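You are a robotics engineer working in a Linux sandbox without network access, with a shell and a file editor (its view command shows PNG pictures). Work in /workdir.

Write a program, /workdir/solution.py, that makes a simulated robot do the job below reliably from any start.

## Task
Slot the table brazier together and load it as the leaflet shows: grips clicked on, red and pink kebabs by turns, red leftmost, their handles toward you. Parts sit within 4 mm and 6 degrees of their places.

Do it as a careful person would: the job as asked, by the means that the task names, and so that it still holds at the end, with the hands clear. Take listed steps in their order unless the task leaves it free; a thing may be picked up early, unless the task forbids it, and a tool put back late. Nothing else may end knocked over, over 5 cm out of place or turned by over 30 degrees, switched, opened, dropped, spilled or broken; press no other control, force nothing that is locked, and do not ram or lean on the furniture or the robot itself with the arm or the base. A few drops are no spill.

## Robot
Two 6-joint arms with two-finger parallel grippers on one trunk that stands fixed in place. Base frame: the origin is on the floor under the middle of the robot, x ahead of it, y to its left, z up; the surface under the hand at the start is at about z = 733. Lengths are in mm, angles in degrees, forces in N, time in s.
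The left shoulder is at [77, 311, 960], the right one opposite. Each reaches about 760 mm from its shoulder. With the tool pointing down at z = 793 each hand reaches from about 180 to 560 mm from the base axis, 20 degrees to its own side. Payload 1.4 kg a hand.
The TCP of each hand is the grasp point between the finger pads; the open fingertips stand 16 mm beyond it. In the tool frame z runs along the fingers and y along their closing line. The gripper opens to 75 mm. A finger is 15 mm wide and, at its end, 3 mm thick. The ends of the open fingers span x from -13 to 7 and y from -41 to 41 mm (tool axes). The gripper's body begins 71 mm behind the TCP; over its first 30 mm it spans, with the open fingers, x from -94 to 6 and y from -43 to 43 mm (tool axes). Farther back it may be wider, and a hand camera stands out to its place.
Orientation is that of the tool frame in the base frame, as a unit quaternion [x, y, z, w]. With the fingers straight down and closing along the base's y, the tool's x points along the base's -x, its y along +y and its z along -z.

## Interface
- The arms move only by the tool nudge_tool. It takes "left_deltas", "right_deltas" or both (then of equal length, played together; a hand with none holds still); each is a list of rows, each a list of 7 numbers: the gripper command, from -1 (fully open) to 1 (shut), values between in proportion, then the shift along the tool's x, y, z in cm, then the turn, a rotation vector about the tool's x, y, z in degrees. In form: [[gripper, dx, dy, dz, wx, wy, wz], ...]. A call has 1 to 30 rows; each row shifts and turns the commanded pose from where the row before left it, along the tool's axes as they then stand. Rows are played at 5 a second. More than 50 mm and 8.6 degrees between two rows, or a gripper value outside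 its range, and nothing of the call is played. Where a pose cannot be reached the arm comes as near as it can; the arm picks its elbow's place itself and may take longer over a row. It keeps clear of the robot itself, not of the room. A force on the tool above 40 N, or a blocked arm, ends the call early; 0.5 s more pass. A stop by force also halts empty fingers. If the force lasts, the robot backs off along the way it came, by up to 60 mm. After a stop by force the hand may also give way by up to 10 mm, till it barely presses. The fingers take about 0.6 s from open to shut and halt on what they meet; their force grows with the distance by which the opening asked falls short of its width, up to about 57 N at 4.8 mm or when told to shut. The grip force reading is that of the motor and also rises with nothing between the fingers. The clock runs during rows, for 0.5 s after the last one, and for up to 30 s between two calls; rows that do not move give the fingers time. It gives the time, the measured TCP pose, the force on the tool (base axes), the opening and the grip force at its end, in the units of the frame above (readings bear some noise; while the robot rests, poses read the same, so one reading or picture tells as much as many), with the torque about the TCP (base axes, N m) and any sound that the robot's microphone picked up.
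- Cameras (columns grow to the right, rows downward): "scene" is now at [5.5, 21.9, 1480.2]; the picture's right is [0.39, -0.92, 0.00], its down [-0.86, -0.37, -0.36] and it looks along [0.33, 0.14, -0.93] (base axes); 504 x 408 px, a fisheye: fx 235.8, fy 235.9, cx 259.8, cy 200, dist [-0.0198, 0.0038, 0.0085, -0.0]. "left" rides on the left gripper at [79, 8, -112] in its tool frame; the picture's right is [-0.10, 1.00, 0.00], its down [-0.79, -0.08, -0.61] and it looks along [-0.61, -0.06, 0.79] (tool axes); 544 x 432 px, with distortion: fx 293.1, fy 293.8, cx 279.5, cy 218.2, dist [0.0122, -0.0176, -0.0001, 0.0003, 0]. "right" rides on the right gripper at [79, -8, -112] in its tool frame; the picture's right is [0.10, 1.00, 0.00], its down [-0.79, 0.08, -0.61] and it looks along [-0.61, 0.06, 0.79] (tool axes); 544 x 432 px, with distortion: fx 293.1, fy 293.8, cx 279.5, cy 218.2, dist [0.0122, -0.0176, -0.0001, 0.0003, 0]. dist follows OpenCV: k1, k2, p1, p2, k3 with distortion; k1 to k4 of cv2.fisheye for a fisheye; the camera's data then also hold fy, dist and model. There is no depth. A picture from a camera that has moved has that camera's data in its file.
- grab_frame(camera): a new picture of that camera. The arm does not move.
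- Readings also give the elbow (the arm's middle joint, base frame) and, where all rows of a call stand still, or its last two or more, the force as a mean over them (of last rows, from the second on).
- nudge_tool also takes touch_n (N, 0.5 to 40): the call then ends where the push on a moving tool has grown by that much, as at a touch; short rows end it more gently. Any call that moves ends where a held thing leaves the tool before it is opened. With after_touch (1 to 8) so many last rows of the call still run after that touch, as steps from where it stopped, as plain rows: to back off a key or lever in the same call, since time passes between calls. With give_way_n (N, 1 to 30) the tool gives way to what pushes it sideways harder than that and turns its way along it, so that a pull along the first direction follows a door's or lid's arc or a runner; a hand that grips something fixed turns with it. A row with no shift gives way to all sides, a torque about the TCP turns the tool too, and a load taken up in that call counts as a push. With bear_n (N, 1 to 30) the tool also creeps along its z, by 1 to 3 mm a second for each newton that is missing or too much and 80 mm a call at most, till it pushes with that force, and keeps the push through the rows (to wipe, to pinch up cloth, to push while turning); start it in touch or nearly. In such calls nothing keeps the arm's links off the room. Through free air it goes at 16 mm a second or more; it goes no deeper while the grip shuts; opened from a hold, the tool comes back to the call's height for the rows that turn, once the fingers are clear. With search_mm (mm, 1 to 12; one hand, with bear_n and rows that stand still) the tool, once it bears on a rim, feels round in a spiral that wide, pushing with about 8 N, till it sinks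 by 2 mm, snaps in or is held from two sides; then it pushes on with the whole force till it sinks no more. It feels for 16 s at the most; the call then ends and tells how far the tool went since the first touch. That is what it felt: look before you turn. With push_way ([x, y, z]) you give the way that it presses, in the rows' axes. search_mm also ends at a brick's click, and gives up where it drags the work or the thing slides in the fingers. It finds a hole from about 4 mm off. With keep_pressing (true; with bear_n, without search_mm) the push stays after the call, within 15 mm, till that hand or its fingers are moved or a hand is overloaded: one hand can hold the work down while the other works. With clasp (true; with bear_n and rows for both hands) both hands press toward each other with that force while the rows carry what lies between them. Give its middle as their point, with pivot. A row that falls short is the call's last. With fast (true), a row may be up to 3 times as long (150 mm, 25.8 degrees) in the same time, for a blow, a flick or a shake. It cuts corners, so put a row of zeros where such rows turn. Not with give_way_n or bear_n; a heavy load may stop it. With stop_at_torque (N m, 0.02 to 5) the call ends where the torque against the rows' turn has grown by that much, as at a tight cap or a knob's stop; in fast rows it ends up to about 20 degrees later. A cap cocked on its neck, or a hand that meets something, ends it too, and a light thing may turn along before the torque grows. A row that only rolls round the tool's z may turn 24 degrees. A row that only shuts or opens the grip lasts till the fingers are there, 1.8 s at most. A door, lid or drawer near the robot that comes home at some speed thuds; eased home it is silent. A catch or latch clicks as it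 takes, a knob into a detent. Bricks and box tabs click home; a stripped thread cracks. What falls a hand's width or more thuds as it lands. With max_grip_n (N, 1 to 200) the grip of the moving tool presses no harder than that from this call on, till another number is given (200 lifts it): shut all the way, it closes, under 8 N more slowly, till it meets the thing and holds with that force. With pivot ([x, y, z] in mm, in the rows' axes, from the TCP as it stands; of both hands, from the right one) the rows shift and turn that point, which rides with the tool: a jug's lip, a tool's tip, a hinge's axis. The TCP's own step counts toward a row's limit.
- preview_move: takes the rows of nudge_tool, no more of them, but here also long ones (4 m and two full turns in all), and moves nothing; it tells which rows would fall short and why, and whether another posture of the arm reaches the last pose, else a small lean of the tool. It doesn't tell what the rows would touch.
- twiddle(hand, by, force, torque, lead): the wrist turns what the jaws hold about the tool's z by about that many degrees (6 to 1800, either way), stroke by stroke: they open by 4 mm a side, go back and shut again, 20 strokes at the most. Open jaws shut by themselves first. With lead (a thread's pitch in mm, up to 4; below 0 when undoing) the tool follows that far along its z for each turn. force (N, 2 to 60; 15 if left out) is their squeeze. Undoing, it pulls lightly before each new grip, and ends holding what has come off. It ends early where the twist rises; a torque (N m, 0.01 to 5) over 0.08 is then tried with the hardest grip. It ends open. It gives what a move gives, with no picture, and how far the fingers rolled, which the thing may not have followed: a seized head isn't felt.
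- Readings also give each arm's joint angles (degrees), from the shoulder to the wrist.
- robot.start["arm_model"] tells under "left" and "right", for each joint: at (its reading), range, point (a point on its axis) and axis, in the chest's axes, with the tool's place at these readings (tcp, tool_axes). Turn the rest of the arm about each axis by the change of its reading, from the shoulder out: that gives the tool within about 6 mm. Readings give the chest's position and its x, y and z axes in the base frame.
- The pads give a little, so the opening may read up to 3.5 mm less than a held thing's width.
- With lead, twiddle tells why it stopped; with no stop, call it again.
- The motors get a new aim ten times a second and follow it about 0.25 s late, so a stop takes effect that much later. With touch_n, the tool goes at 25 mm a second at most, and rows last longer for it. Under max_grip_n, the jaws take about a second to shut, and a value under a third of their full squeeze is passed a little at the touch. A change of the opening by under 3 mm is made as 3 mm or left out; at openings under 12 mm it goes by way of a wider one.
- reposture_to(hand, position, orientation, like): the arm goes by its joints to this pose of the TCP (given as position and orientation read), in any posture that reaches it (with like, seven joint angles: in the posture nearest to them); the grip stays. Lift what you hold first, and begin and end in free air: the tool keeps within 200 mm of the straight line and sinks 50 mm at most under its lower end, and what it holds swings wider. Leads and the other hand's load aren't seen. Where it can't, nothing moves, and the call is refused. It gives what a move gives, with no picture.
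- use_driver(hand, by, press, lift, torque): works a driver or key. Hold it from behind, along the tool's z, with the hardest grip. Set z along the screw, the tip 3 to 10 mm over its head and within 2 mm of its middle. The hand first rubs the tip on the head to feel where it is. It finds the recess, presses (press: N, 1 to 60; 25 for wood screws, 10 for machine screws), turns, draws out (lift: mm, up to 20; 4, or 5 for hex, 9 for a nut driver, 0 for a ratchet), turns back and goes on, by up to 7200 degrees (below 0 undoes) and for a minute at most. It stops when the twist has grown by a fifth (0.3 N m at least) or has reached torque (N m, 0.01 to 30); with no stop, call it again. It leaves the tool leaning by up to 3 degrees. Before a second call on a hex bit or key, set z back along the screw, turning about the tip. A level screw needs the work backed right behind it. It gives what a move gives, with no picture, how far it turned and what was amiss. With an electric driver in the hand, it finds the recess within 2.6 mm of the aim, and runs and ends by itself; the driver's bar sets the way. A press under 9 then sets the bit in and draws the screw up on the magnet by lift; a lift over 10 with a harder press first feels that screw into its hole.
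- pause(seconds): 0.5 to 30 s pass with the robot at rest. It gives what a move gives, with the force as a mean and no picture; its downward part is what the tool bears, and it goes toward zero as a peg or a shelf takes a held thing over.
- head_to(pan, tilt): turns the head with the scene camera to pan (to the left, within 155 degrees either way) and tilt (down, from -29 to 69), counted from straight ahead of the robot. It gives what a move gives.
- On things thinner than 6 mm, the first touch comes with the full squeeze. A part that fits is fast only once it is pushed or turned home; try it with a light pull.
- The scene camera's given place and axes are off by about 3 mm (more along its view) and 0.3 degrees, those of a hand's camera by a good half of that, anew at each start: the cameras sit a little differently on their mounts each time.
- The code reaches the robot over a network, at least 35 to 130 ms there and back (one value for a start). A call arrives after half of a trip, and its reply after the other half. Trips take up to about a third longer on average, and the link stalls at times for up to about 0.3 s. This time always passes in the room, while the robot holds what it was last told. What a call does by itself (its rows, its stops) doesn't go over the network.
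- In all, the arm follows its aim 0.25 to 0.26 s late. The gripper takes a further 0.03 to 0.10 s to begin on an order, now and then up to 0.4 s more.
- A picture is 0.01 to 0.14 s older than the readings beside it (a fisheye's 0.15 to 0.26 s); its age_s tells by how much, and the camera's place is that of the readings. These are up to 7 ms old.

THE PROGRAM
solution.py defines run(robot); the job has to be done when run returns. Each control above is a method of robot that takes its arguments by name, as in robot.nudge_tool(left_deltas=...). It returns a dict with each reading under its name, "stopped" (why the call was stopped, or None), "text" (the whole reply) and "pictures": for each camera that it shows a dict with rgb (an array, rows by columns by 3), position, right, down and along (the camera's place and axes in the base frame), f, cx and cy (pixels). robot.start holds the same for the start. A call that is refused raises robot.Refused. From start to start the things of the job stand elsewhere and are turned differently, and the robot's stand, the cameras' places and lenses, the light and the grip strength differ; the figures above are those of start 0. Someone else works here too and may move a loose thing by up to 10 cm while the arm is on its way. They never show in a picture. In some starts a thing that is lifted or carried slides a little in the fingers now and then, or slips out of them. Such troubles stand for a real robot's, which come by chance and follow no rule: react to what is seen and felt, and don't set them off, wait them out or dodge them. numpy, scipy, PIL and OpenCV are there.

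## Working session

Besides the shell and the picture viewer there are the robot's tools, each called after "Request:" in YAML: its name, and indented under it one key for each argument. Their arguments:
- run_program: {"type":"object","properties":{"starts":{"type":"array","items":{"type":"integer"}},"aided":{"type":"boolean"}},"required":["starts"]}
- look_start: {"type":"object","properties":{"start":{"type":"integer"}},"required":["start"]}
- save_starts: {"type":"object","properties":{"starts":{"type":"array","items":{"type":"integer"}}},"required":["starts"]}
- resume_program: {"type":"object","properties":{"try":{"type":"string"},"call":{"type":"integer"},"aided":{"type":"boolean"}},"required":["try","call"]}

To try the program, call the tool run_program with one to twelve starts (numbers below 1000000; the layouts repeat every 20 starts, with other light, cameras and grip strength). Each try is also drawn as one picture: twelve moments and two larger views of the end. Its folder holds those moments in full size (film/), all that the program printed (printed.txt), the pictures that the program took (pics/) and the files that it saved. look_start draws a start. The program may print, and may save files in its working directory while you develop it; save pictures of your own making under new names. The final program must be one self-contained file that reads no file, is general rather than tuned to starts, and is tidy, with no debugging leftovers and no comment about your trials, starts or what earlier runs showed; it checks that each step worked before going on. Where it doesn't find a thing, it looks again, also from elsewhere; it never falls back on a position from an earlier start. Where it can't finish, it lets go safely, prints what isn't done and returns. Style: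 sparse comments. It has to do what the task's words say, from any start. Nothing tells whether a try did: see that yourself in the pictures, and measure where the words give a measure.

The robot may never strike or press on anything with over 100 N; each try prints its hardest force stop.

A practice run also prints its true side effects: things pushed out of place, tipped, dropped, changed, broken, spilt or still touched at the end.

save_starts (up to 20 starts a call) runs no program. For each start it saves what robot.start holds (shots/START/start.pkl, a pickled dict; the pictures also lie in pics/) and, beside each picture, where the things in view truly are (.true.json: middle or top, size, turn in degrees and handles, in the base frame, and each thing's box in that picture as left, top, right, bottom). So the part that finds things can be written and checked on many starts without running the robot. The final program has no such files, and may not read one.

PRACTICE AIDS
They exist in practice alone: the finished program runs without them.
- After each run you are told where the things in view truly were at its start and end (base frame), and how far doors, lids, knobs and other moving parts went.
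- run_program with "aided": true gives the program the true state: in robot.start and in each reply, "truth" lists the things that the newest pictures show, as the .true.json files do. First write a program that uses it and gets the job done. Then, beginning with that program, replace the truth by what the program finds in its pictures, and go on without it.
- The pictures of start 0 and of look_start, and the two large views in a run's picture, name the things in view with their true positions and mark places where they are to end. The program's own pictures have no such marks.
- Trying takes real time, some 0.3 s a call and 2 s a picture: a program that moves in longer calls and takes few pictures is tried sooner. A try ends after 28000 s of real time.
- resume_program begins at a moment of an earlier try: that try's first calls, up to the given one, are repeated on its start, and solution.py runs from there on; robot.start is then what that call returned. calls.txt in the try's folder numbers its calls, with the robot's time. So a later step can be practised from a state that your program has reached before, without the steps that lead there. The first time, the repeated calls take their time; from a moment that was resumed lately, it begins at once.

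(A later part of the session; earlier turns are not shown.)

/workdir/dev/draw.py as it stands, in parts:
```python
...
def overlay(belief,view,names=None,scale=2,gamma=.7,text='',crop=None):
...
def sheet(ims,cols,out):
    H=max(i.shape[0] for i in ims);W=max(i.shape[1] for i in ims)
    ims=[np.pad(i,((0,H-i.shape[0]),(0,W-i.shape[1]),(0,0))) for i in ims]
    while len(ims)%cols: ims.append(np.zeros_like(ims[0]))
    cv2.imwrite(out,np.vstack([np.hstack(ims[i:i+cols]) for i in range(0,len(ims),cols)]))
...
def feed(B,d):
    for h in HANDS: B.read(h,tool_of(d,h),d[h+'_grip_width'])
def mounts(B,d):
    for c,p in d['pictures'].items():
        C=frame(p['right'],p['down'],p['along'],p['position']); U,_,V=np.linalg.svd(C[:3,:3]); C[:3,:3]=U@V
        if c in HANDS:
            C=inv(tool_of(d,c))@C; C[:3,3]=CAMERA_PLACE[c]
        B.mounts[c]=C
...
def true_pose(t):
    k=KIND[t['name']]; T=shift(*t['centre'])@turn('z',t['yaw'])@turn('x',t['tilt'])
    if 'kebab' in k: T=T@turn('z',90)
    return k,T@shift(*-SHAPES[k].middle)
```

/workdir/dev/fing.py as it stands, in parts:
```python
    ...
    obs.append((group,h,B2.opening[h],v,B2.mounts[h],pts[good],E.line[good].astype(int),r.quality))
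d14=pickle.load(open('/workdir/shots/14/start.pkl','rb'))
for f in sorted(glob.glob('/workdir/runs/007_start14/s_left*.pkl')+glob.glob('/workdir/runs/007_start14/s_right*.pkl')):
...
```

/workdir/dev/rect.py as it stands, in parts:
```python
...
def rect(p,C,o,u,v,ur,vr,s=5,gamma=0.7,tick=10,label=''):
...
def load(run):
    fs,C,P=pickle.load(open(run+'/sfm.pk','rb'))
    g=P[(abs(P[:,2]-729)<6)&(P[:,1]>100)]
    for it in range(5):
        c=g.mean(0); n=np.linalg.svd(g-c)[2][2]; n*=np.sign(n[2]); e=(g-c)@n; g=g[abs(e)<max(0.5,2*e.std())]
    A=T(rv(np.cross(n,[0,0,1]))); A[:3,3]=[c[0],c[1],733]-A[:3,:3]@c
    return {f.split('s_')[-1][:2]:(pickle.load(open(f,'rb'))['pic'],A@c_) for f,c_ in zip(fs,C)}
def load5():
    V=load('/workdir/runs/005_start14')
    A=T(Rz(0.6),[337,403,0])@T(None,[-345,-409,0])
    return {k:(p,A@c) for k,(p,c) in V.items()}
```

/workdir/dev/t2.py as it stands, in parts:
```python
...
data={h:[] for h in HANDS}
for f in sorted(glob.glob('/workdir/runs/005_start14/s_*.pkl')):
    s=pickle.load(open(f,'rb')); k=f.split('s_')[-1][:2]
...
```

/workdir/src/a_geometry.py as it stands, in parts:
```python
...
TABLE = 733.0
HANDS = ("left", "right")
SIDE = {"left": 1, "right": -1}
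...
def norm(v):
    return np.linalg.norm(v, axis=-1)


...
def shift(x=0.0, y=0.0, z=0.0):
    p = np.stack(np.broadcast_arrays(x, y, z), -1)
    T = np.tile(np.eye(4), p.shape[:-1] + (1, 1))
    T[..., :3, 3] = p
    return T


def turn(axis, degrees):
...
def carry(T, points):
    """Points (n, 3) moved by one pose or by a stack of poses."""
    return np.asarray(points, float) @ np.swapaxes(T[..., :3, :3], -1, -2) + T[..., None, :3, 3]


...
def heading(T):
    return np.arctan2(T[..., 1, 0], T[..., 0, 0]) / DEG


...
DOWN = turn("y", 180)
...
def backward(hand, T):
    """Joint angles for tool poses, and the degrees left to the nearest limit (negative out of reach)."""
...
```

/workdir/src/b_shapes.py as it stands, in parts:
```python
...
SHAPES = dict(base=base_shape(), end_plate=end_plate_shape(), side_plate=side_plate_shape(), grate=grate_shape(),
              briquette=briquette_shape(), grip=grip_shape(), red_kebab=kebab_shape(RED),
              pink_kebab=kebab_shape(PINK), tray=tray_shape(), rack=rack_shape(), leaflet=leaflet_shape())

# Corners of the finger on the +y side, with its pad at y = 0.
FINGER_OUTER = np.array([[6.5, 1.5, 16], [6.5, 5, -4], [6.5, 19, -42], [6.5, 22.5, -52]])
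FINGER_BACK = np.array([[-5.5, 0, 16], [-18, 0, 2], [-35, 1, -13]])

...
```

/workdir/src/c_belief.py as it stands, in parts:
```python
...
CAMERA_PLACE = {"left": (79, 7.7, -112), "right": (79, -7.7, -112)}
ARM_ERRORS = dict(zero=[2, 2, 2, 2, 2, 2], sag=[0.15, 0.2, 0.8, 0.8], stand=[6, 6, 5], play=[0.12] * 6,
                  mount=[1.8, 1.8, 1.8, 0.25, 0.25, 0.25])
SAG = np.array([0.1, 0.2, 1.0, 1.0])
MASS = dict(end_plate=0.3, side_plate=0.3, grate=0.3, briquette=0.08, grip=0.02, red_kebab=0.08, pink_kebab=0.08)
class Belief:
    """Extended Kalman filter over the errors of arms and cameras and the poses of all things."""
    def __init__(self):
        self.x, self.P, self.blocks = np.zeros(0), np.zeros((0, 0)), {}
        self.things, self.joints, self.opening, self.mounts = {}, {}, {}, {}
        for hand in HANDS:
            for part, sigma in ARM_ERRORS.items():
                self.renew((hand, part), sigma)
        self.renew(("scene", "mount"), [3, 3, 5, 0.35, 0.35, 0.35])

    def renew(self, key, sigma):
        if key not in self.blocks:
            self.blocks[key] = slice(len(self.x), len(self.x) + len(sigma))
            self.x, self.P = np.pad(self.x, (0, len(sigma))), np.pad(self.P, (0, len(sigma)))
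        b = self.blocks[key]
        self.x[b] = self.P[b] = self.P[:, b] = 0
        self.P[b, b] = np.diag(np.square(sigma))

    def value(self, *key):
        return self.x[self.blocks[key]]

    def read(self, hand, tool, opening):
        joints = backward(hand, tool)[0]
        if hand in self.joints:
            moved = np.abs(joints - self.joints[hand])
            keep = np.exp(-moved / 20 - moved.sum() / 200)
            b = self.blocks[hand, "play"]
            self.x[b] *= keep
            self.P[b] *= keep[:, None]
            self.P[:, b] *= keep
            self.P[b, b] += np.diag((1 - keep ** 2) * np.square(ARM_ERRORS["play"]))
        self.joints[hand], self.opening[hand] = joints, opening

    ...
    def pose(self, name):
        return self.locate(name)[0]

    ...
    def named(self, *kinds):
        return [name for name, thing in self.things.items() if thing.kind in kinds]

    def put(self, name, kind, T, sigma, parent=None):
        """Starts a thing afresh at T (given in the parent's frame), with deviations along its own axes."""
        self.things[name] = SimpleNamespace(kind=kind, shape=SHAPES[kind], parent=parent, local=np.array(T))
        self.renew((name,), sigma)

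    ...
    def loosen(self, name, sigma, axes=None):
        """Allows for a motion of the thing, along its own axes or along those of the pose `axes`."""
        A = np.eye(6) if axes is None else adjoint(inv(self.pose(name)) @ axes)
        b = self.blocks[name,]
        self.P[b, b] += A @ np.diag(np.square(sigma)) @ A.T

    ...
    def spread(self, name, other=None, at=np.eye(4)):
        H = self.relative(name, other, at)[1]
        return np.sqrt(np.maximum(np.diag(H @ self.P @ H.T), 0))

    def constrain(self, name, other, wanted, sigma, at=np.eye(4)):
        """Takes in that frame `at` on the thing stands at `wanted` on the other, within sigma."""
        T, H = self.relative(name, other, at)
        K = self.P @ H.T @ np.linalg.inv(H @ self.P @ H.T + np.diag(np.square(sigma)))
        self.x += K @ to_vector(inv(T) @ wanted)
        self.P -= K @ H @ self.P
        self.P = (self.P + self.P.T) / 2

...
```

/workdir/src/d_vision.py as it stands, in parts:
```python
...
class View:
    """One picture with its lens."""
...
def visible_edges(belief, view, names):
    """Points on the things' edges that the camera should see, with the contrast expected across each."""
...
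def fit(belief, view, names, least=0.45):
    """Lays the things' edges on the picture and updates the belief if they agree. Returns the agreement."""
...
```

```bash
cd /workdir; python3 - <<'E'
p='src/b_shapes.py'; s=open(p).read()
s=s.replace("[[-5.5, 0, 16], [-18, 0, 2], [-35, 1, -13]]","[[-5.2, 0, 15.8], [-17.6, 0, 1.6], [-33.4, 1.2, -14.5]]")
s=s.replace("[[6.5, 1.5, 16], [6.5, 5, -4], [6.5, 19, -42], [6.5, 22.5, -52]]","[[6.4, 2.2, 16], [6.2, 6.9, -9.7], [7.3, 18.5, -41.5], [7.8, 22.1, -51.7]]")
open(p,'w').write(s)
p='src/c_belief.py'; s=open(p).read()
s=s.replace('''ARM_ERRORS = dict(zero=[2, 2, 2, 2, 2, 2], sag=[0.15, 0.2, 0.8, 0.8], stand=[6, 6, 5], play=[0.12] * 6,
                  mount=[1.8, 1.8, 1.8, 0.25, 0.25, 0.25])
SAG = np.array([0.1, 0.2, 1.0, 1.0])''','''ARM_ERRORS = dict(zero=[1, 1.2, 1.2, 2.5, 2.5, 2.5], sag=[0.1, 0.2, 0.8, 0.8], stand=[15, 15, 12], play=[0.12] * 6,
                  mount=[1.2, 1.2, 1.9, 0.2, 0.2, 0.2])
SAG = np.array([0.08, 0.0, 1.0, 1.0])''')
s=s.replace('''                self.renew((hand, part), sigma)
''','''                self.renew((hand, part), sigma)
            usual = shift(400, 250 * SIDE[hand], 850) @ DOWN
            self.joints[hand] = backward(hand, usual)[0]
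            self.constrain(hand, None, usual, [6, 6, 6, 99, 99, 99])
''')
s=s.replace('''        if hand in self.joints:
            moved = np.abs(joints - self.joints[hand])
            keep = np.exp(-moved / 20 - moved.sum() / 200)
            b = self.blocks[hand, "play"]
            self.x[b] *= keep
            self.P[b] *= keep[:, None]
            self.P[:, b] *= keep
            self.P[b, b] += np.diag((1 - keep ** 2) * np.square(ARM_ERRORS["play"]))
''','''        moved = np.abs(joints - self.joints[hand])
        keep = np.exp(-moved / 20 - moved.sum() / 200)
        b = self.blocks[hand, "play"]
        self.x[b] *= keep
        self.P[b] *= keep[:, None]
        self.P[:, b] *= keep
        self.P[b, b] += np.diag((1 - keep ** 2) * np.square(ARM_ERRORS["play"]))
''')
open(p,'w').write(s)
p='src/d_vision.py'; s=open(p).read()
s+='''

def track(belief, view, name, slack=None):
    """Fits a thing where it is believed to be and, if that agrees badly, with more freedom."""
    before = belief.x.copy(), belief.P.copy()
    tight = fit(belief, view, [name])
    if slack is None or tight.seen < 8 or tight.quality > 0.78:
        return tight
    after = belief.x, belief.P
    belief.x, belief.P = before
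    belief.loosen(name, *slack)
    loose = fit(belief, view, [name])
    if loose.ok and loose.quality > tight.quality + 0.1 and loose.seen > 0.6 * tight.seen:
        return loose
    belief.x, belief.P = after
    return tight
'''
open(p,'w').write(s)
E
cat > dev/t1.py <<'E'
from draw import *
import pickle,glob,json,time
np.set_printoptions(precision=2,suppress=True,linewidth=170)
d=pickle.load(open('/workdir/shots/14/start.pkl','rb'))
B=Belief(); feed(B,d); mounts(B,d)
for i,t in enumerate(json.load(open('/workdir/shots/14/pics/000_scene.true.json'))['things']):
    k,T=true_pose(t)
    sg=[3,3,.3,.1,.1,2]
    if 'plate' in k: sg=[3,3,.3,2,.2,1]
    if t['tilt']>45: sg=[3,.3,3,.3,3,.3]
    if 'kebab' in k: sg=[3,3,1,3,1,2]
    if k=='base': T[2,3]=TABLE; sg=[1,1,.1,.03,.03,.5]
    B.put(k+str(i),k,T,sg)
B.put('rack','rack',shift(440,430,TABLE)@turn('z',-90),[1]*6)
B.put('tray','tray',shift(*np.mean([carry(B.pose(n),[[-35,0,0]])[0] for n in B.named('red_kebab','pink_kebab')],0)[:2],TABLE)@turn('z',heading(B.pose('red_kebab8'))),[5,5,.3,.1,.1,2])
ims=[];log=[]
for f in sorted(glob.glob('/workdir/runs/005_start14/s_*.pkl')):
    s=pickle.load(open(f,'rb')); feed(B,s['last']); v=View(s['cam'],s['pic']); t0=time.time()
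    r0=fit(B,v,[s['cam']]) if B.spread((s['cam'],'mount'),s['cam'])[0]>1.1 else None
    names=[n for n in B.things if n!='rack']
    E=visible_edges(B,v,names); out=[]
    if E is None: continue
    w=np.bincount(E.owner,E.count*np.where(norm(E.contrast)>0,1,.3),len(names))
    for k in np.argsort(-w):
        if w[k]<3: break
        n=names[k]; r=track(B,v,n,([3,3,.2,.1,.1,1.5],shift(*B.pose(n)[:3,3])))
        out.append(f'{n[:4]}{n[-1]} {r.seen:.0f}/{r.quality:.2f}/{getattr(r,"step",0):.1f}')
        if r.ok: log.append((B.things[n].kind,r.E.line,r.miss*0.35/np.sqrt(r.E.sigma**2-.16),r.match,norm(r.E.contrast)>0,r.E.count))
    print(f[-11:-4],s['cam'][0],round(time.time()-t0,2),' | '.join(out))
    ims.append(overlay(B,v,scale=1.6,text=f[-12:]))
for h in HANDS:
    print(h,*[B.value(h,p) for p in ARM_ERRORS])
for n in B.things: print(n,B.value(n))
pickle.dump(log,open('/workdir/v/log.pk','wb'))
for k in range(5): sheet(ims[k*6:k*6+6],2,f'/workdir/v/m{k}.png')
E
cd dev; python3 t1.py
```

```text
00grate l 0.33 grat5 163/0.90/1.4 | side2 30/0.75/1.1 | base0 8/0.93/2.4 | briq6 14/0.95/1.4
01grate l 0.35 grat5 151/0.75/1.8 | side2 49/0.83/1.0 | side4 19/0.70/0.8 | end_1 14/0.86/0.8 | end_3 6/1.00/1.1
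02grate l 0.21 grat5 143/0.76/1.0 | side2 38/0.80/0.8 | side4 12/0.66/0.7
03grate l 0.22 grat5 199/0.88/1.1 | side2 32/0.83/1.6 | base0 11/0.81/0.7 | side4 7/0.79/0.2 | briq6 3/0.60/0.8
_04side l 0.21 grat5 39/0.95/1.2 | side2 85/0.83/1.5 | side4 45/0.85/1.4 | base0 11/0.91/0.8 | end_3 8/1.00/2.0 | end_1 11/0.86/1.0
_05side l 0.26 grat5 53/0.69/0.5 | side2 77/0.86/3.0 | side4 24/0.85/0.3 | base0 13/0.81/1.0 | end_1 13/0.92/0.2 | end_3 11/1.00/1.3
_06side l 0.17 side2 71/0.81/2.5 | side4 26/0.80/0.7 | grat5 11/0.95/0.4 | end_1 18/0.86/1.2 | end_3 10/1.00/1.0
_07side l 0.23 side2 61/0.81/1.2 | base0 25/0.77/1.5 | side4 24/0.58/1.0 | end_1 21/0.82/1.5 | grat5 7/1.00/0.6 | end_3 9/1.00/0.8
s_08end l 0.13 side4 83/0.84/0.9 | end_1 42/0.79/1.2 | end_3 24/0.94/1.2 | base0 8/0.42/0.8
s_13end l 0.18 end_3 31/0.85/1.1 | end_1 31/0.54/1.2 | side4 48/0.97/1.1 | side2 31/0.91/0.5 | base0 6/0.57/0.5
_16sock l 0.21 grat5 15/0.84/1.2 | base0 14/0.83/1.1 | side2 32/0.89/1.2 | side4 18/0.87/1.3 | end_3 8/0.86/1.8 | end_1 7/0.51/0.5
_17sock l 0.27 briq6 24/0.89/3.7 | base0 19/0.78/1.9 | grip4 11/0.88/2.0 | briq7 13/0.98/1.0 | grip5 7/0.98/1.9 | side4 18/0.98/1.0 | side2 13/0.96/0.8
_18sock l 0.2 base0 25/0.83/1.9 | grat5 16/0.79/2.5 | side2 33/0.72/0.6 | side4 10/0.58/1.0
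_19sock l 0.18 base0 21/0.75/1.6 | grat5 19/0.54/0.3 | briq6 19/1.00/2.3 | briq7 5/0.94/0.7
_21briq l 0.28 grat5 47/0.87/3.2 | briq6 23/1.00/2.4 | briq7 16/0.94/0.6 | red_8 14/0.78/2.0 | base0 11/0.62/0.3 | red_0 10/0.75/1.3 | side2 12/0.89/0.6
s_26keb r 0.53 base0 11/0.75/0.9 | red_8 17/0.68/1.4 | red_0 21/0.52/0.8 | pink3 18/0.66/1.7 | pink9 18/0.85/2.1 | red_2 18/0.65/1.1 | pink1 19/0.67/1.6 | trayy 20/0.62/1.6
s_27keb r 0.4 pink3 23/0.68/1.4 | red_8 22/0.52/1.7 | pink9 20/0.69/0.9 | red_0 18/0.79/1.5 | base0 11/0.56/0.9 | red_2 19/0.64/2.1 | trayy 9/0.71/1.2
s_28keb r 0.2 base0 9/0.72/1.7 | red_8 12/0.80/1.5 | trayy 11/0.73/2.0 | red_0 11/0.69/0.2
s_29keb r 0.46 red_8 26/0.56/2.6 | red_0 24/0.55/0.4 | grip5 17/0.50/2.9 | grip4 12/0.46/1.1 | pink9 17/0.52/1.0 | pink3 13/0.54/1.7 | trayy 21/0.67/0.9 | red_2 11/0.53/1.2 | pink1 10/0.42/0.9
_31grip r 0.44 grip4 16/0.58/1.4 | grip5 19/0.37/1.0 | red_2 17/0.69/1.3 | red_8 14/0.71/1.7 | briq7 10/0.52/1.0 | red_0 10/0.56/1.1 | pink3 11/0.70/0.9 | base0 6/0.35/0.2 | trayy 17/0.93/1.0
_32grip r 0.33 red_0 21/0.65/2.6 | grip4 13/0.61/0.2 | pink9 12/0.85/1.2 | red_8 13/0.56/1.5 | base0 6/0.29/0.8 | trayy 17/0.72/0.9 | briq7 6/0.76/1.1
_33grip r 0.44 grip4 17/0.67/1.4 | grip5 14/0.65/2.0 | pink9 18/0.57/1.2 | red_0 17/0.72/1.5 | base0 12/0.26/0.9 | pink1 8/0.69/1.8 | trayy 18/0.65/1.9 | pink3 9/0.77/1.3 | red_8 5/0.81/0.8
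_34grip r 0.42 grip4 19/0.51/0.4 | red_8 16/0.57/1.5 | red_0 16/0.63/1.2 | base0 11/0.20/1.1 | side4 19/0.29/0.6 | side2 18/0.43/0.6 | grip5 6/0.32/0.6 | briq7 6/0.56/1.2 | trayy 14/0.49/1.4
_35grip r 0.35 grip5 16/0.62/1.2 | pink1 22/0.58/1.4 | briq7 16/0.80/1.6 | red_2 12/0.60/1.3 | red_0 10/0.74/1.9 | grip4 6/0.47/0.6 | pink9 7/0.45/0.5 | trayy 16/0.81/1.5 | base0 4/0.32/0.4
_36grip r 0.33 pink9 18/0.72/1.6 | grip5 12/0.47/0.8 | pink3 16/0.60/1.3 | pink1 13/0.55/0.6 | red_2 8/0.87/1.5 | trayy 15/0.84/0.7 | red_0 8/0.71/1.8
left [-0.56 -0.33  0.05  2.95  1.78 -1.83] [-0.01  0.01 -0.62 -1.11] [12.28 -0.92  0.47] [ 0.   -0.    0.    0.    0.01  0.  ] [ 0.34  0.95 -1.99  0.18  0.09 -0.06]
right [ 0.55 -1.71 -0.35  1.74  0.74  1.31] [ 0.    0.21  0.19 -1.05] [ 6.73 -8.67 -5.58] [ 0.   -0.   -0.    0.    0.01  0.  ] [ 0.2   0.53 -2.59 -0.2   0.2   0.1 ]
base0 [-3.6   0.46  0.25  0.2   0.29  2.08]
end_plate1 [ 0.96 -0.39 -0.15 -0.3   0.19 -0.34]
side_plate2 [ 0.29 -1.68  0.67 -0.52  0.18 -0.03]
end_plate3 [ 1.26 -0.91 -1.   -0.5   0.24 -0.24]
side_plate4 [ 0.32  0.13  0.15 -0.6   0.23 -0.82]
grate5 [-1.34 -0.35 -0.13 -0.06  0.17 -0.67]
briquette6 [-0.03  1.97 -0.06  0.02 -0.   -0.48]
briquette7 [-2.59  1.66 -0.04  0.02 -0.08  2.36]
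red_kebab8 [-3.23  8.16 -0.    3.77 -0.5   1.15]
pink_kebab9 [-2.07  0.37  0.51  2.79  0.17  1.35]
red_kebab10 [ 1.41  3.67 -0.19  1.76  0.08  2.14]
pink_kebab11 [ 3.63  2.38  0.12 -2.72 -0.41  0.72]
red_kebab12 [ 5.13  0.17 -0.68  0.88 -0.26  1.36]
pink_kebab13 [-1.76 -0.92  0.56 -1.94  0.45  0.32]
grip14 [-2.35  0.1  -1.05  0.11  0.69  0.04]
grip15 [ 1.01 -3.39 -0.16 -0.02 -0.    0.2 ]
rack [0. 0. 0. 0. 0. 0.]
tray [7.29 5.55 0.2  0.31 0.27 1.89]
```

```bash
cd /workdir; cat > dev/t3.py <<'E'
from draw import *
import pickle,glob,json,time,rect,c_belief
np.set_printoptions(precision=2,suppress=True,linewidth=170)
c_belief.SAG[:]=0
V=rect.load5()
d=pickle.load(open('/workdir/shots/14/start.pkl','rb'))
B=Belief(); feed(B,d); mounts(B,d)
for h in HANDS:
    for p in ARM_ERRORS: B.renew((h,p),np.zeros(len(ARM_ERRORS[p]))+1e-4)
ARM_ERRORS['play']=[1e-4]*6
for i,t in enumerate(json.load(open('/workdir/shots/14/pics/000_scene.true.json'))['things']):
    k,T=true_pose(t)
    B.put(k+str(i),k,T,[3,3,2,1,1,1.5])
B.put('rack','rack',shift(440,430,TABLE)@turn('z',-90),[1]*6)
B.put('tray','tray',shift(*np.mean([carry(B.pose(n),[[-35,0,0]])[0] for n in B.named('red_kebab','pink_kebab')],0)[:2],TABLE)@turn('z',heading(B.pose('red_kebab8'))),[5,5,2,1,1,2])
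def setview(k):
    p,C=V[k]; h='left' if int(k)<26 else 'right'
    B.read(h,C@inv(B.mounts[h]),75); B.read(OTHER[h],shift(200,-500*SIDE[h],1000)@DOWN,75); return View(h,p)
for rep in range(3):
  log={}
  for n in B.things:
    if n=='rack': continue
    B.loosen(n,[2,2,1,1,1,1])
    for k in V:
        v=setview(k); r=fit(B,v,[n],0.3)
        if r.ok:
            mm=r.miss*0.35/np.sqrt(r.E.sigma**2-.16)
            for l,m,w,c in zip(r.E.line,mm,r.match,r.E.contrast): log.setdefault((B.things[n].kind,int(l)),[]).append((m,w,norm(c)>0))
for n in B.things: print(n,B.value(n),B.pose(n)[:3,3])
pickle.dump((B,log),open('/workdir/v/B3.pk','wb'))
E
python3 dev/t3.py; cat > dev/t4.py <<'E'
from draw import *
import pickle,rect,c_belief,sys
c_belief.SAG[:]=0; ARM_ERRORS['play']=[1e-4]*6
V=rect.load5(); B,log=pickle.load(open('/workdir/v/B3.pk','rb'))
for t in B.things.values(): t.shape=SHAPES[t.kind]
def setview(k):
    p,C=V[k]; h='left' if int(k)<26 else 'right'
    B.read(h,C@inv(B.mounts[h]),75); B.read(OTHER[h],shift(200,-500*SIDE[h],1000)@DOWN,75); return View(h,p)
ims=[]
for a in sys.argv[1:]:
    k,x,y=a.split(','); x=int(x);y=int(y)
    ims.append(overlay(B,setview(k),scale=4,crop=(x,y,x+145,y+110),text=a))
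sheet(ims,3,'/workdir/v/a.png')
E
python3 dev/t4.py 16,210,270 17,150,235 18,190,260 19,160,230 07,390,290 16,399,70 31,190,240 33,180,255 32,190,230 35,200,250 27,130,260 29,220,280
```

```text
base0 [ 0.96  5.83  0.96  0.62 -0.31  0.14] [512.86 109.24 733.46]
end_plate1 [-0.36 -0.44  0.36 -1.2   0.24  0.67] [549.56 430.36 738.86]
side_plate2 [ 0.29 -2.2   0.69 -0.8   0.66 -0.01] [437.8  429.71 739.19]
end_plate3 [-1.88  1.15 -0.31 -0.07  1.01  0.93] [606.15 431.88 738.19]
side_plate4 [ 0.47 -0.85  0.95 -1.23  0.56  0.79] [494.15 429.53 739.45]
grate5 [ 0.59 -0.01  0.74 -0.32  0.25 -0.03] [337.01 402.41 733.74]
briquette6 [-2.73  0.4   0.01  0.69  0.14 -0.21] [317.61 169.31 749.01]
briquette7 [ 0.63 -3.47  0.44  0.5   1.91 -0.15] [332.29 -16.69 749.44]
red_kebab8 [ 3.94 -6.57 -2.89  3.   -0.12  1.78] [ 533.68 -155.92  748.11]
pink_kebab9 [ 6.39 -7.49 -1.29  1.97 -0.68  1.42] [ 533.1  -250.93  749.71]
red_kebab10 [ 3.32 -7.28 -2.06 -0.01 -0.78  0.56] [ 531.04 -203.62  748.94]
pink_kebab11 [ 7.67 -6.91  0.87 -2.24  0.11  1.16] [ 530.4  -391.39  751.87]
red_kebab12 [ 1.3  -3.02 -3.76  0.57 -1.02  1.8 ] [ 525.17 -340.29  747.24]
pink_kebab13 [ 6.74 -7.73 -0.94 -1.43 -0.61  1.66] [ 532.45 -298.19  750.06]
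grip14 [-3.38  2.87  3.67  1.31  0.45 -0.41] [ 294.1  -166.29  741.87]
grip15 [ 4.2  -0.1   3.95 -0.54  0.36 -0.68] [ 282.82 -278.79  736.95]
rack [0. 0. 0. 0. 0. 0.] [440. 430. 733.]
tray [ 6.53 -7.43 -1.55 -2.67  1.82  0.78] [ 497.6  -273.16  731.45]
```

View /workdir/v/a.png

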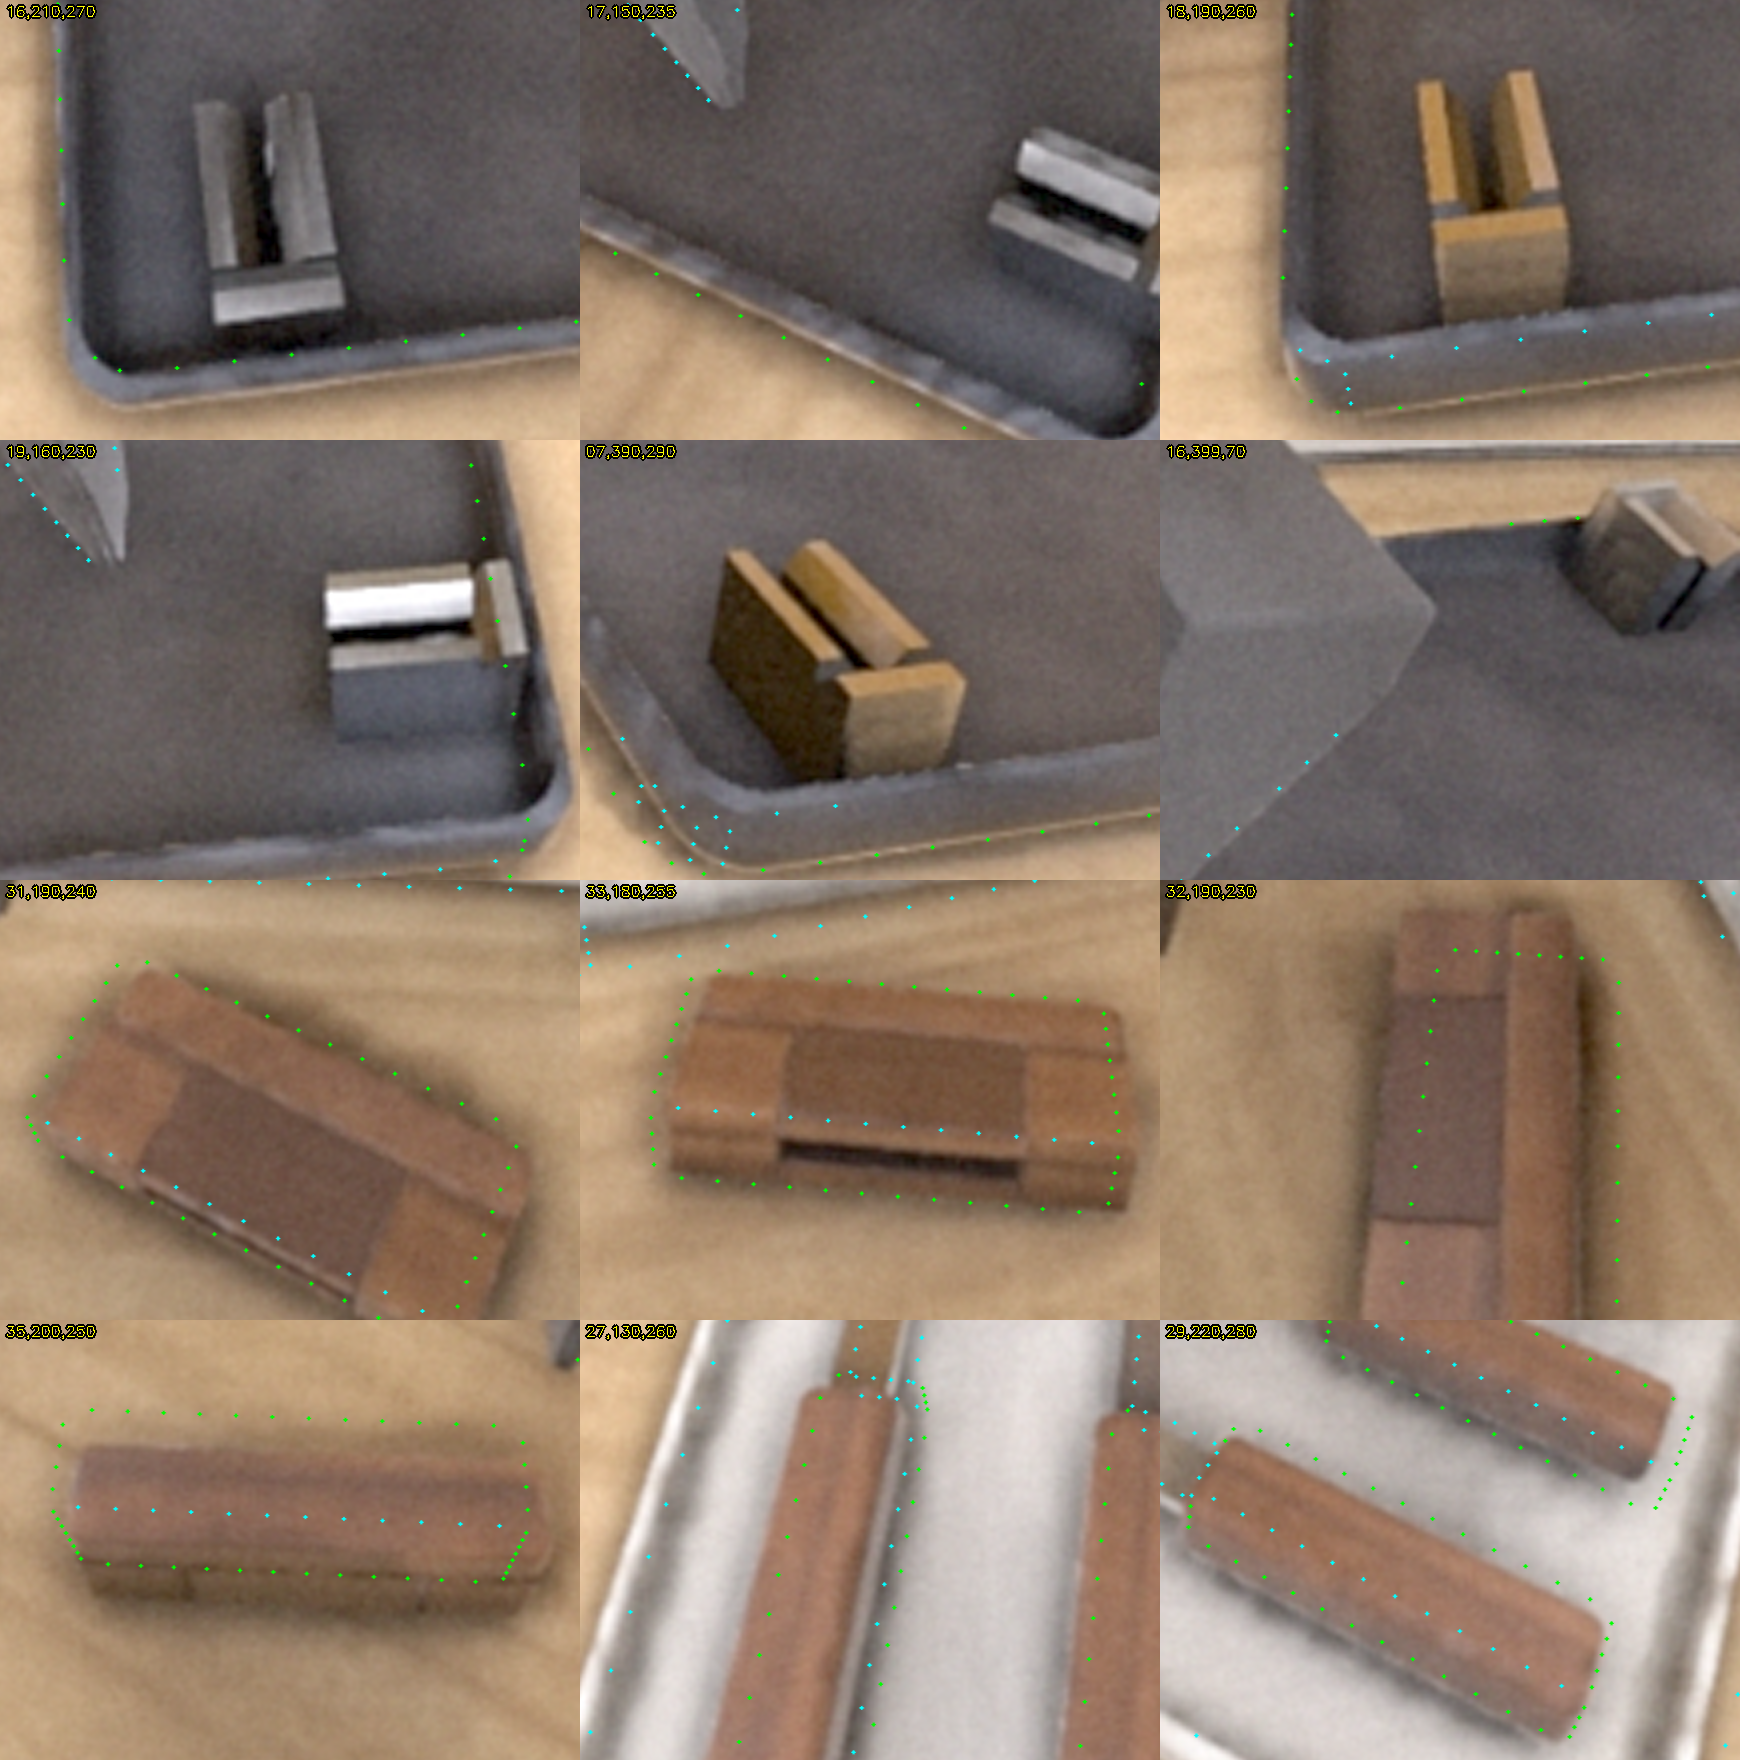

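```bash
cd /workdir; cat dev/sfm.py; cat runs/007_start14/calls.txt | head -12 | cut -c1-250; python3 - <<'E'
import pickle
s=pickle.load(open('/workdir/runs/005_start14/s_16sock.pkl','rb'))
print(s['last']['text']); print({k:v for k,v in s['pic'].items() if k!='rgb'})
d=pickle.load(open('/workdir/shots/14/start.pkl','rb')); print({k:v for k,v in d['pictures']['scene'].items() if k!='rgb'})
E
```

```text
import sys,glob; sys.path.insert(0,'/workdir/dev')
from lib0 import *
from scipy.optimize import least_squares
from scipy.sparse import lil_matrix
fs=sorted(glob.glob(sys.argv[1]+'/s_*.pkl'))
D=[pickle.load(open(f,'rb')) for f in fs]
masks={}
for h in('left','right'):
    st=np.array([cv2.GaussianBlur(d['pic']['rgb'],(0,0),1.5).max(2) for d in D if d['cam']==h])
    m=(np.percentile(st,92,axis=0)<135).astype(np.uint8)
    m=cv2.dilate(m,np.ones((13,13)))
    masks[h]=(1-m)*255
sift=cv2.SIFT_create(contrastThreshold=0.012,edgeThreshold=8)
F=[]
for d in D:
    p=d['pic']; g=cv2.cvtColor(p['rgb'],cv2.COLOR_RGB2GRAY)
    k,de=sift.detectAndCompute(g,masks[d['cam']])
    K=np.array([[p['f'],0,p['cx']],[0,p['fy'],p['cy']],[0,0,1]])
    xy=cv2.undistortPoints(np.array([a.pt for a in k]).reshape(-1,1,2)-0.25,K,p['dist']).reshape(-1,2)
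    de=np.sqrt(de/de.sum(1,keepdims=True))
    F.append((xy,de))
C=[T(np.array([d['pic'][a] for a in('right','down','along')]).T,d['pic']['position']) for d in D]
for c in C:
    U,_,V=np.linalg.svd(c[:3,:3]); c[:3,:3]=U@V
par={}
def find(a):
    while par.setdefault(a,a)!=a: a=par[a]
    return a
bf=cv2.BFMatcher()
for i in range(len(D)):
    for j in range(i):
        m=bf.knnMatch(F[i][1],F[j][1],k=2)
        m=[a for a,b in m if a.distance<0.8*b.distance]
        if len(m)<8: continue
        a=F[i][0][[x.queryIdx for x in m]]; b=F[j][0][[x.trainIdx for x in m]]
        ra=np.c_[a,np.ones(len(a))]@C[i][:3,:3].T; rb=np.c_[b,np.ones(len(a))]@C[j][:3,:3].T
        t=C[i][:3,3]-C[j][:3,3]; n=np.cross(t,ra); n/=np.linalg.norm(n,axis=1)[:,None]
        ok=np.abs((n*rb).sum(1)/np.linalg.norm(rb,axis=1))<0.15
        if ok.sum()<10: continue
        E,inl=cv2.findEssentialMat(a[ok],b[ok],np.eye(3),cv2.RANSAC,0.999,1/293)
        if inl is None or inl.sum()<12: continue
        for x,o in zip([x for x,o in zip(m,ok) if o],inl.ravel()):
            if o: par[find((i,x.queryIdx))]=find((j,x.trainIdx))
tr={}
for k in list(par): tr.setdefault(find(k),[]).append(k)
obs=[];P=[]
for t in tr.values():
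    if len(set(a for a,_ in t))<len(t): continue
    A=np.zeros((3,3));b=np.zeros(3)
    for i,k in t:
        r=C[i][:3,:3]@np.r_[F[i][0][k],1]; r/=np.linalg.norm(r); M=np.eye(3)-np.outer(r,r); A+=M;b+=M@C[i][:3,3]
    if np.linalg.eigvalsh(A)[0]<0.01: continue
    X=np.linalg.solve(A,b)
    if min((X-C[i][:3,3])@C[i][:3,2] for i,_ in t)<80: continue
    for i,k in t: obs.append((i,len(P),*F[i][0][k]))
    P.append(X)
obs=np.array(obs);P=np.array(P);ci=obs[:,0].astype(int);pi=obs[:,1].astype(int)
print(len(P),len(obs),np.bincount(ci,minlength=len(D)))
C0=np.array(C);C=C0.copy();n=len(D)
import scipy.sparse as sp, scipy.sparse.linalg as sl
def skew(v):
    S=np.zeros(v.shape[:-1]+(3,3));S[...,0,1]=-v[...,2];S[...,0,2]=v[...,1];S[...,1,2]=-v[...,0]
    return S-np.swapaxes(S,-1,-2)
for it in range(60):
    R=C[ci,:3,:3];d=P[pi]-C[ci,:3,3];Xc=np.einsum('nji,nj->ni',R,d)
    r=(Xc[:,:2]/Xc[:,2:]-obs[:,2:])*293
    Jp=np.zeros((len(r),2,3));Jp[:,0,0]=Jp[:,1,1]=293/Xc[:,2];Jp[:,:,2]=-293*Xc[:,:2]/Xc[:,2:]**2
    Jw=Jp@np.swapaxes(R,1,2)
    s=max(0.5,10*0.85**it);e=np.linalg.norm(r,axis=1);w=1/(1+(e/s)**2)/s
    J=np.concatenate([-Jw,Jw@skew(d),Jw],2)*w[:,None,None]
    cols=np.c_[ci[:,None]*6+np.arange(6),6*n+pi[:,None]*3+np.arange(3)]
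    Js=sp.csr_matrix((J.ravel(),(np.repeat(np.arange(2*len(r)),9),np.repeat(cols,2,0).ravel())),shape=(2*len(r),6*n+3*len(P)))
    pw=np.r_[np.tile([1/8]*3+[1/0.06]*3,n),np.full(3*len(P),0.01)]**2
    pr=np.r_[np.concatenate([np.r_[C[i,:3,3]-C0[i,:3,3],logR(C[i,:3,:3]@C0[i,:3,:3].T)] for i in range(n)]),np.zeros(3*len(P))]
    dx=sl.spsolve((Js.T@Js+sp.diags(pw)).tocsc(),-Js.T@(r*w[:,None]).ravel()-pw*pr)
    for i in range(n): C[i,:3,3]+=dx[6*i:6*i+3];C[i,:3,:3]=rv(dx[6*i+3:6*i+6])@C[i,:3,:3]
    P+=dx[6*n:].reshape(-1,3)
print(np.median(e),(e<1).mean())
for i in range(n):
    print(fs[i].split('/')[-1],D[i]['cam'],((ci==i)&(e<1)).sum(),(C[i,:3,3]-C0[i,:3,3]).round(1),np.degrees(logR(C[i,:3,:3]@C0[i,:3,:3].T)).round(2))
g=np.bincount(pi,e<1)>=3
print(np.histogram(P[g,2],np.arange(700,780,4)))
pickle.dump((fs,C,P[g]),open(sys.argv[1]+'/sfm.pk','wb'))
1 2.6 s nudge_tool
2 5.4 s nudge_tool
3 6.6 s nudge_tool
4 7.8 s pause
5 7.9 s grab_frame
6 9.1 s nudge_tool
7 10.2 s pause
8 10.3 s grab_frame
9 11.7 s nudge_tool
10 12.8 s pause
11 13.0 s grab_frame
12 14.4 s nudge_tool
clock: 58.6
left_position: [450.9, 227.5, 797.9]
left_orientation: [-0.003, 1.0, 0.001, 0.003]
left_wrist_force: [-0.2, 0.3, 2.8]
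left_mean force: [-0.33, 0.15, 2.15]
left_torque: [0.04, 0.01, 0.04]
left_grip_width: 75.1
left_gripper_force: 0.0
left_joint angles: [9.5, 46.1, 0.0, 82.1, 51.5, 90.2, 9.8]
left_elbow: [267.0, 265.1, 1143.0]
right_position: [281.2, -400.5, 1000.3]
right_orientation: [0.004, 1.0, -0.003, 0.002]
right_wrist_force: [0.3, 0.6, 1.0]
right_mean force: [-0.25, 0.11, -0.1]
right_torque: [-0.04, -0.02, -0.04]
right_grip_width: 75.1
right_gripper_force: 0.0
right_joint angles: [-20.7, 2.3, 0.0, 97.6, 79.8, 90.3, -20.3]
right_elbow: [89.0, -311.0, 1224.2]
chest position: [0.0, -0.1, 960.0]
chest axes: [[1.0, 0.0, 0.0], [0.0, 1.0, 0.0], [0.0, 0.0, 1.0]]
head pan, tilt: [27.1, 46.1]
{'position': array([371.9, 234.3, 908.1]), 'right': array([0.0927, 0.9957, 0.0024]), 'down': array([ 0.7835, -0.0744,  0.617 ]), 'along': array([ 0.6145, -0.0553, -0.7869]), 'f': 293.1, 'cx': 279.5, 'cy': 218.2, 'fy': 293.8, 'dist': array([ 0.0122, -0.0176, -0.0001,  0.0003,  0.    ]), 'model': 'radial', 'age_s': 0.039}
{'position': array([  25.5,   36.6, 1507.5]), 'right': array([ 0.4561, -0.8899,  0.    ]), 'down': array([-0.6415, -0.3288, -0.6931]), 'along': array([ 0.6168,  0.3161, -0.7209]), 'f': 235.8, 'cx': 259.8, 'cy': 200.0, 'fy': 235.9, 'dist': array([-0.0198,  0.0038,  0.0085, -0.    ]), 'model': 'fisheye', 'age_s': 0.196}
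```

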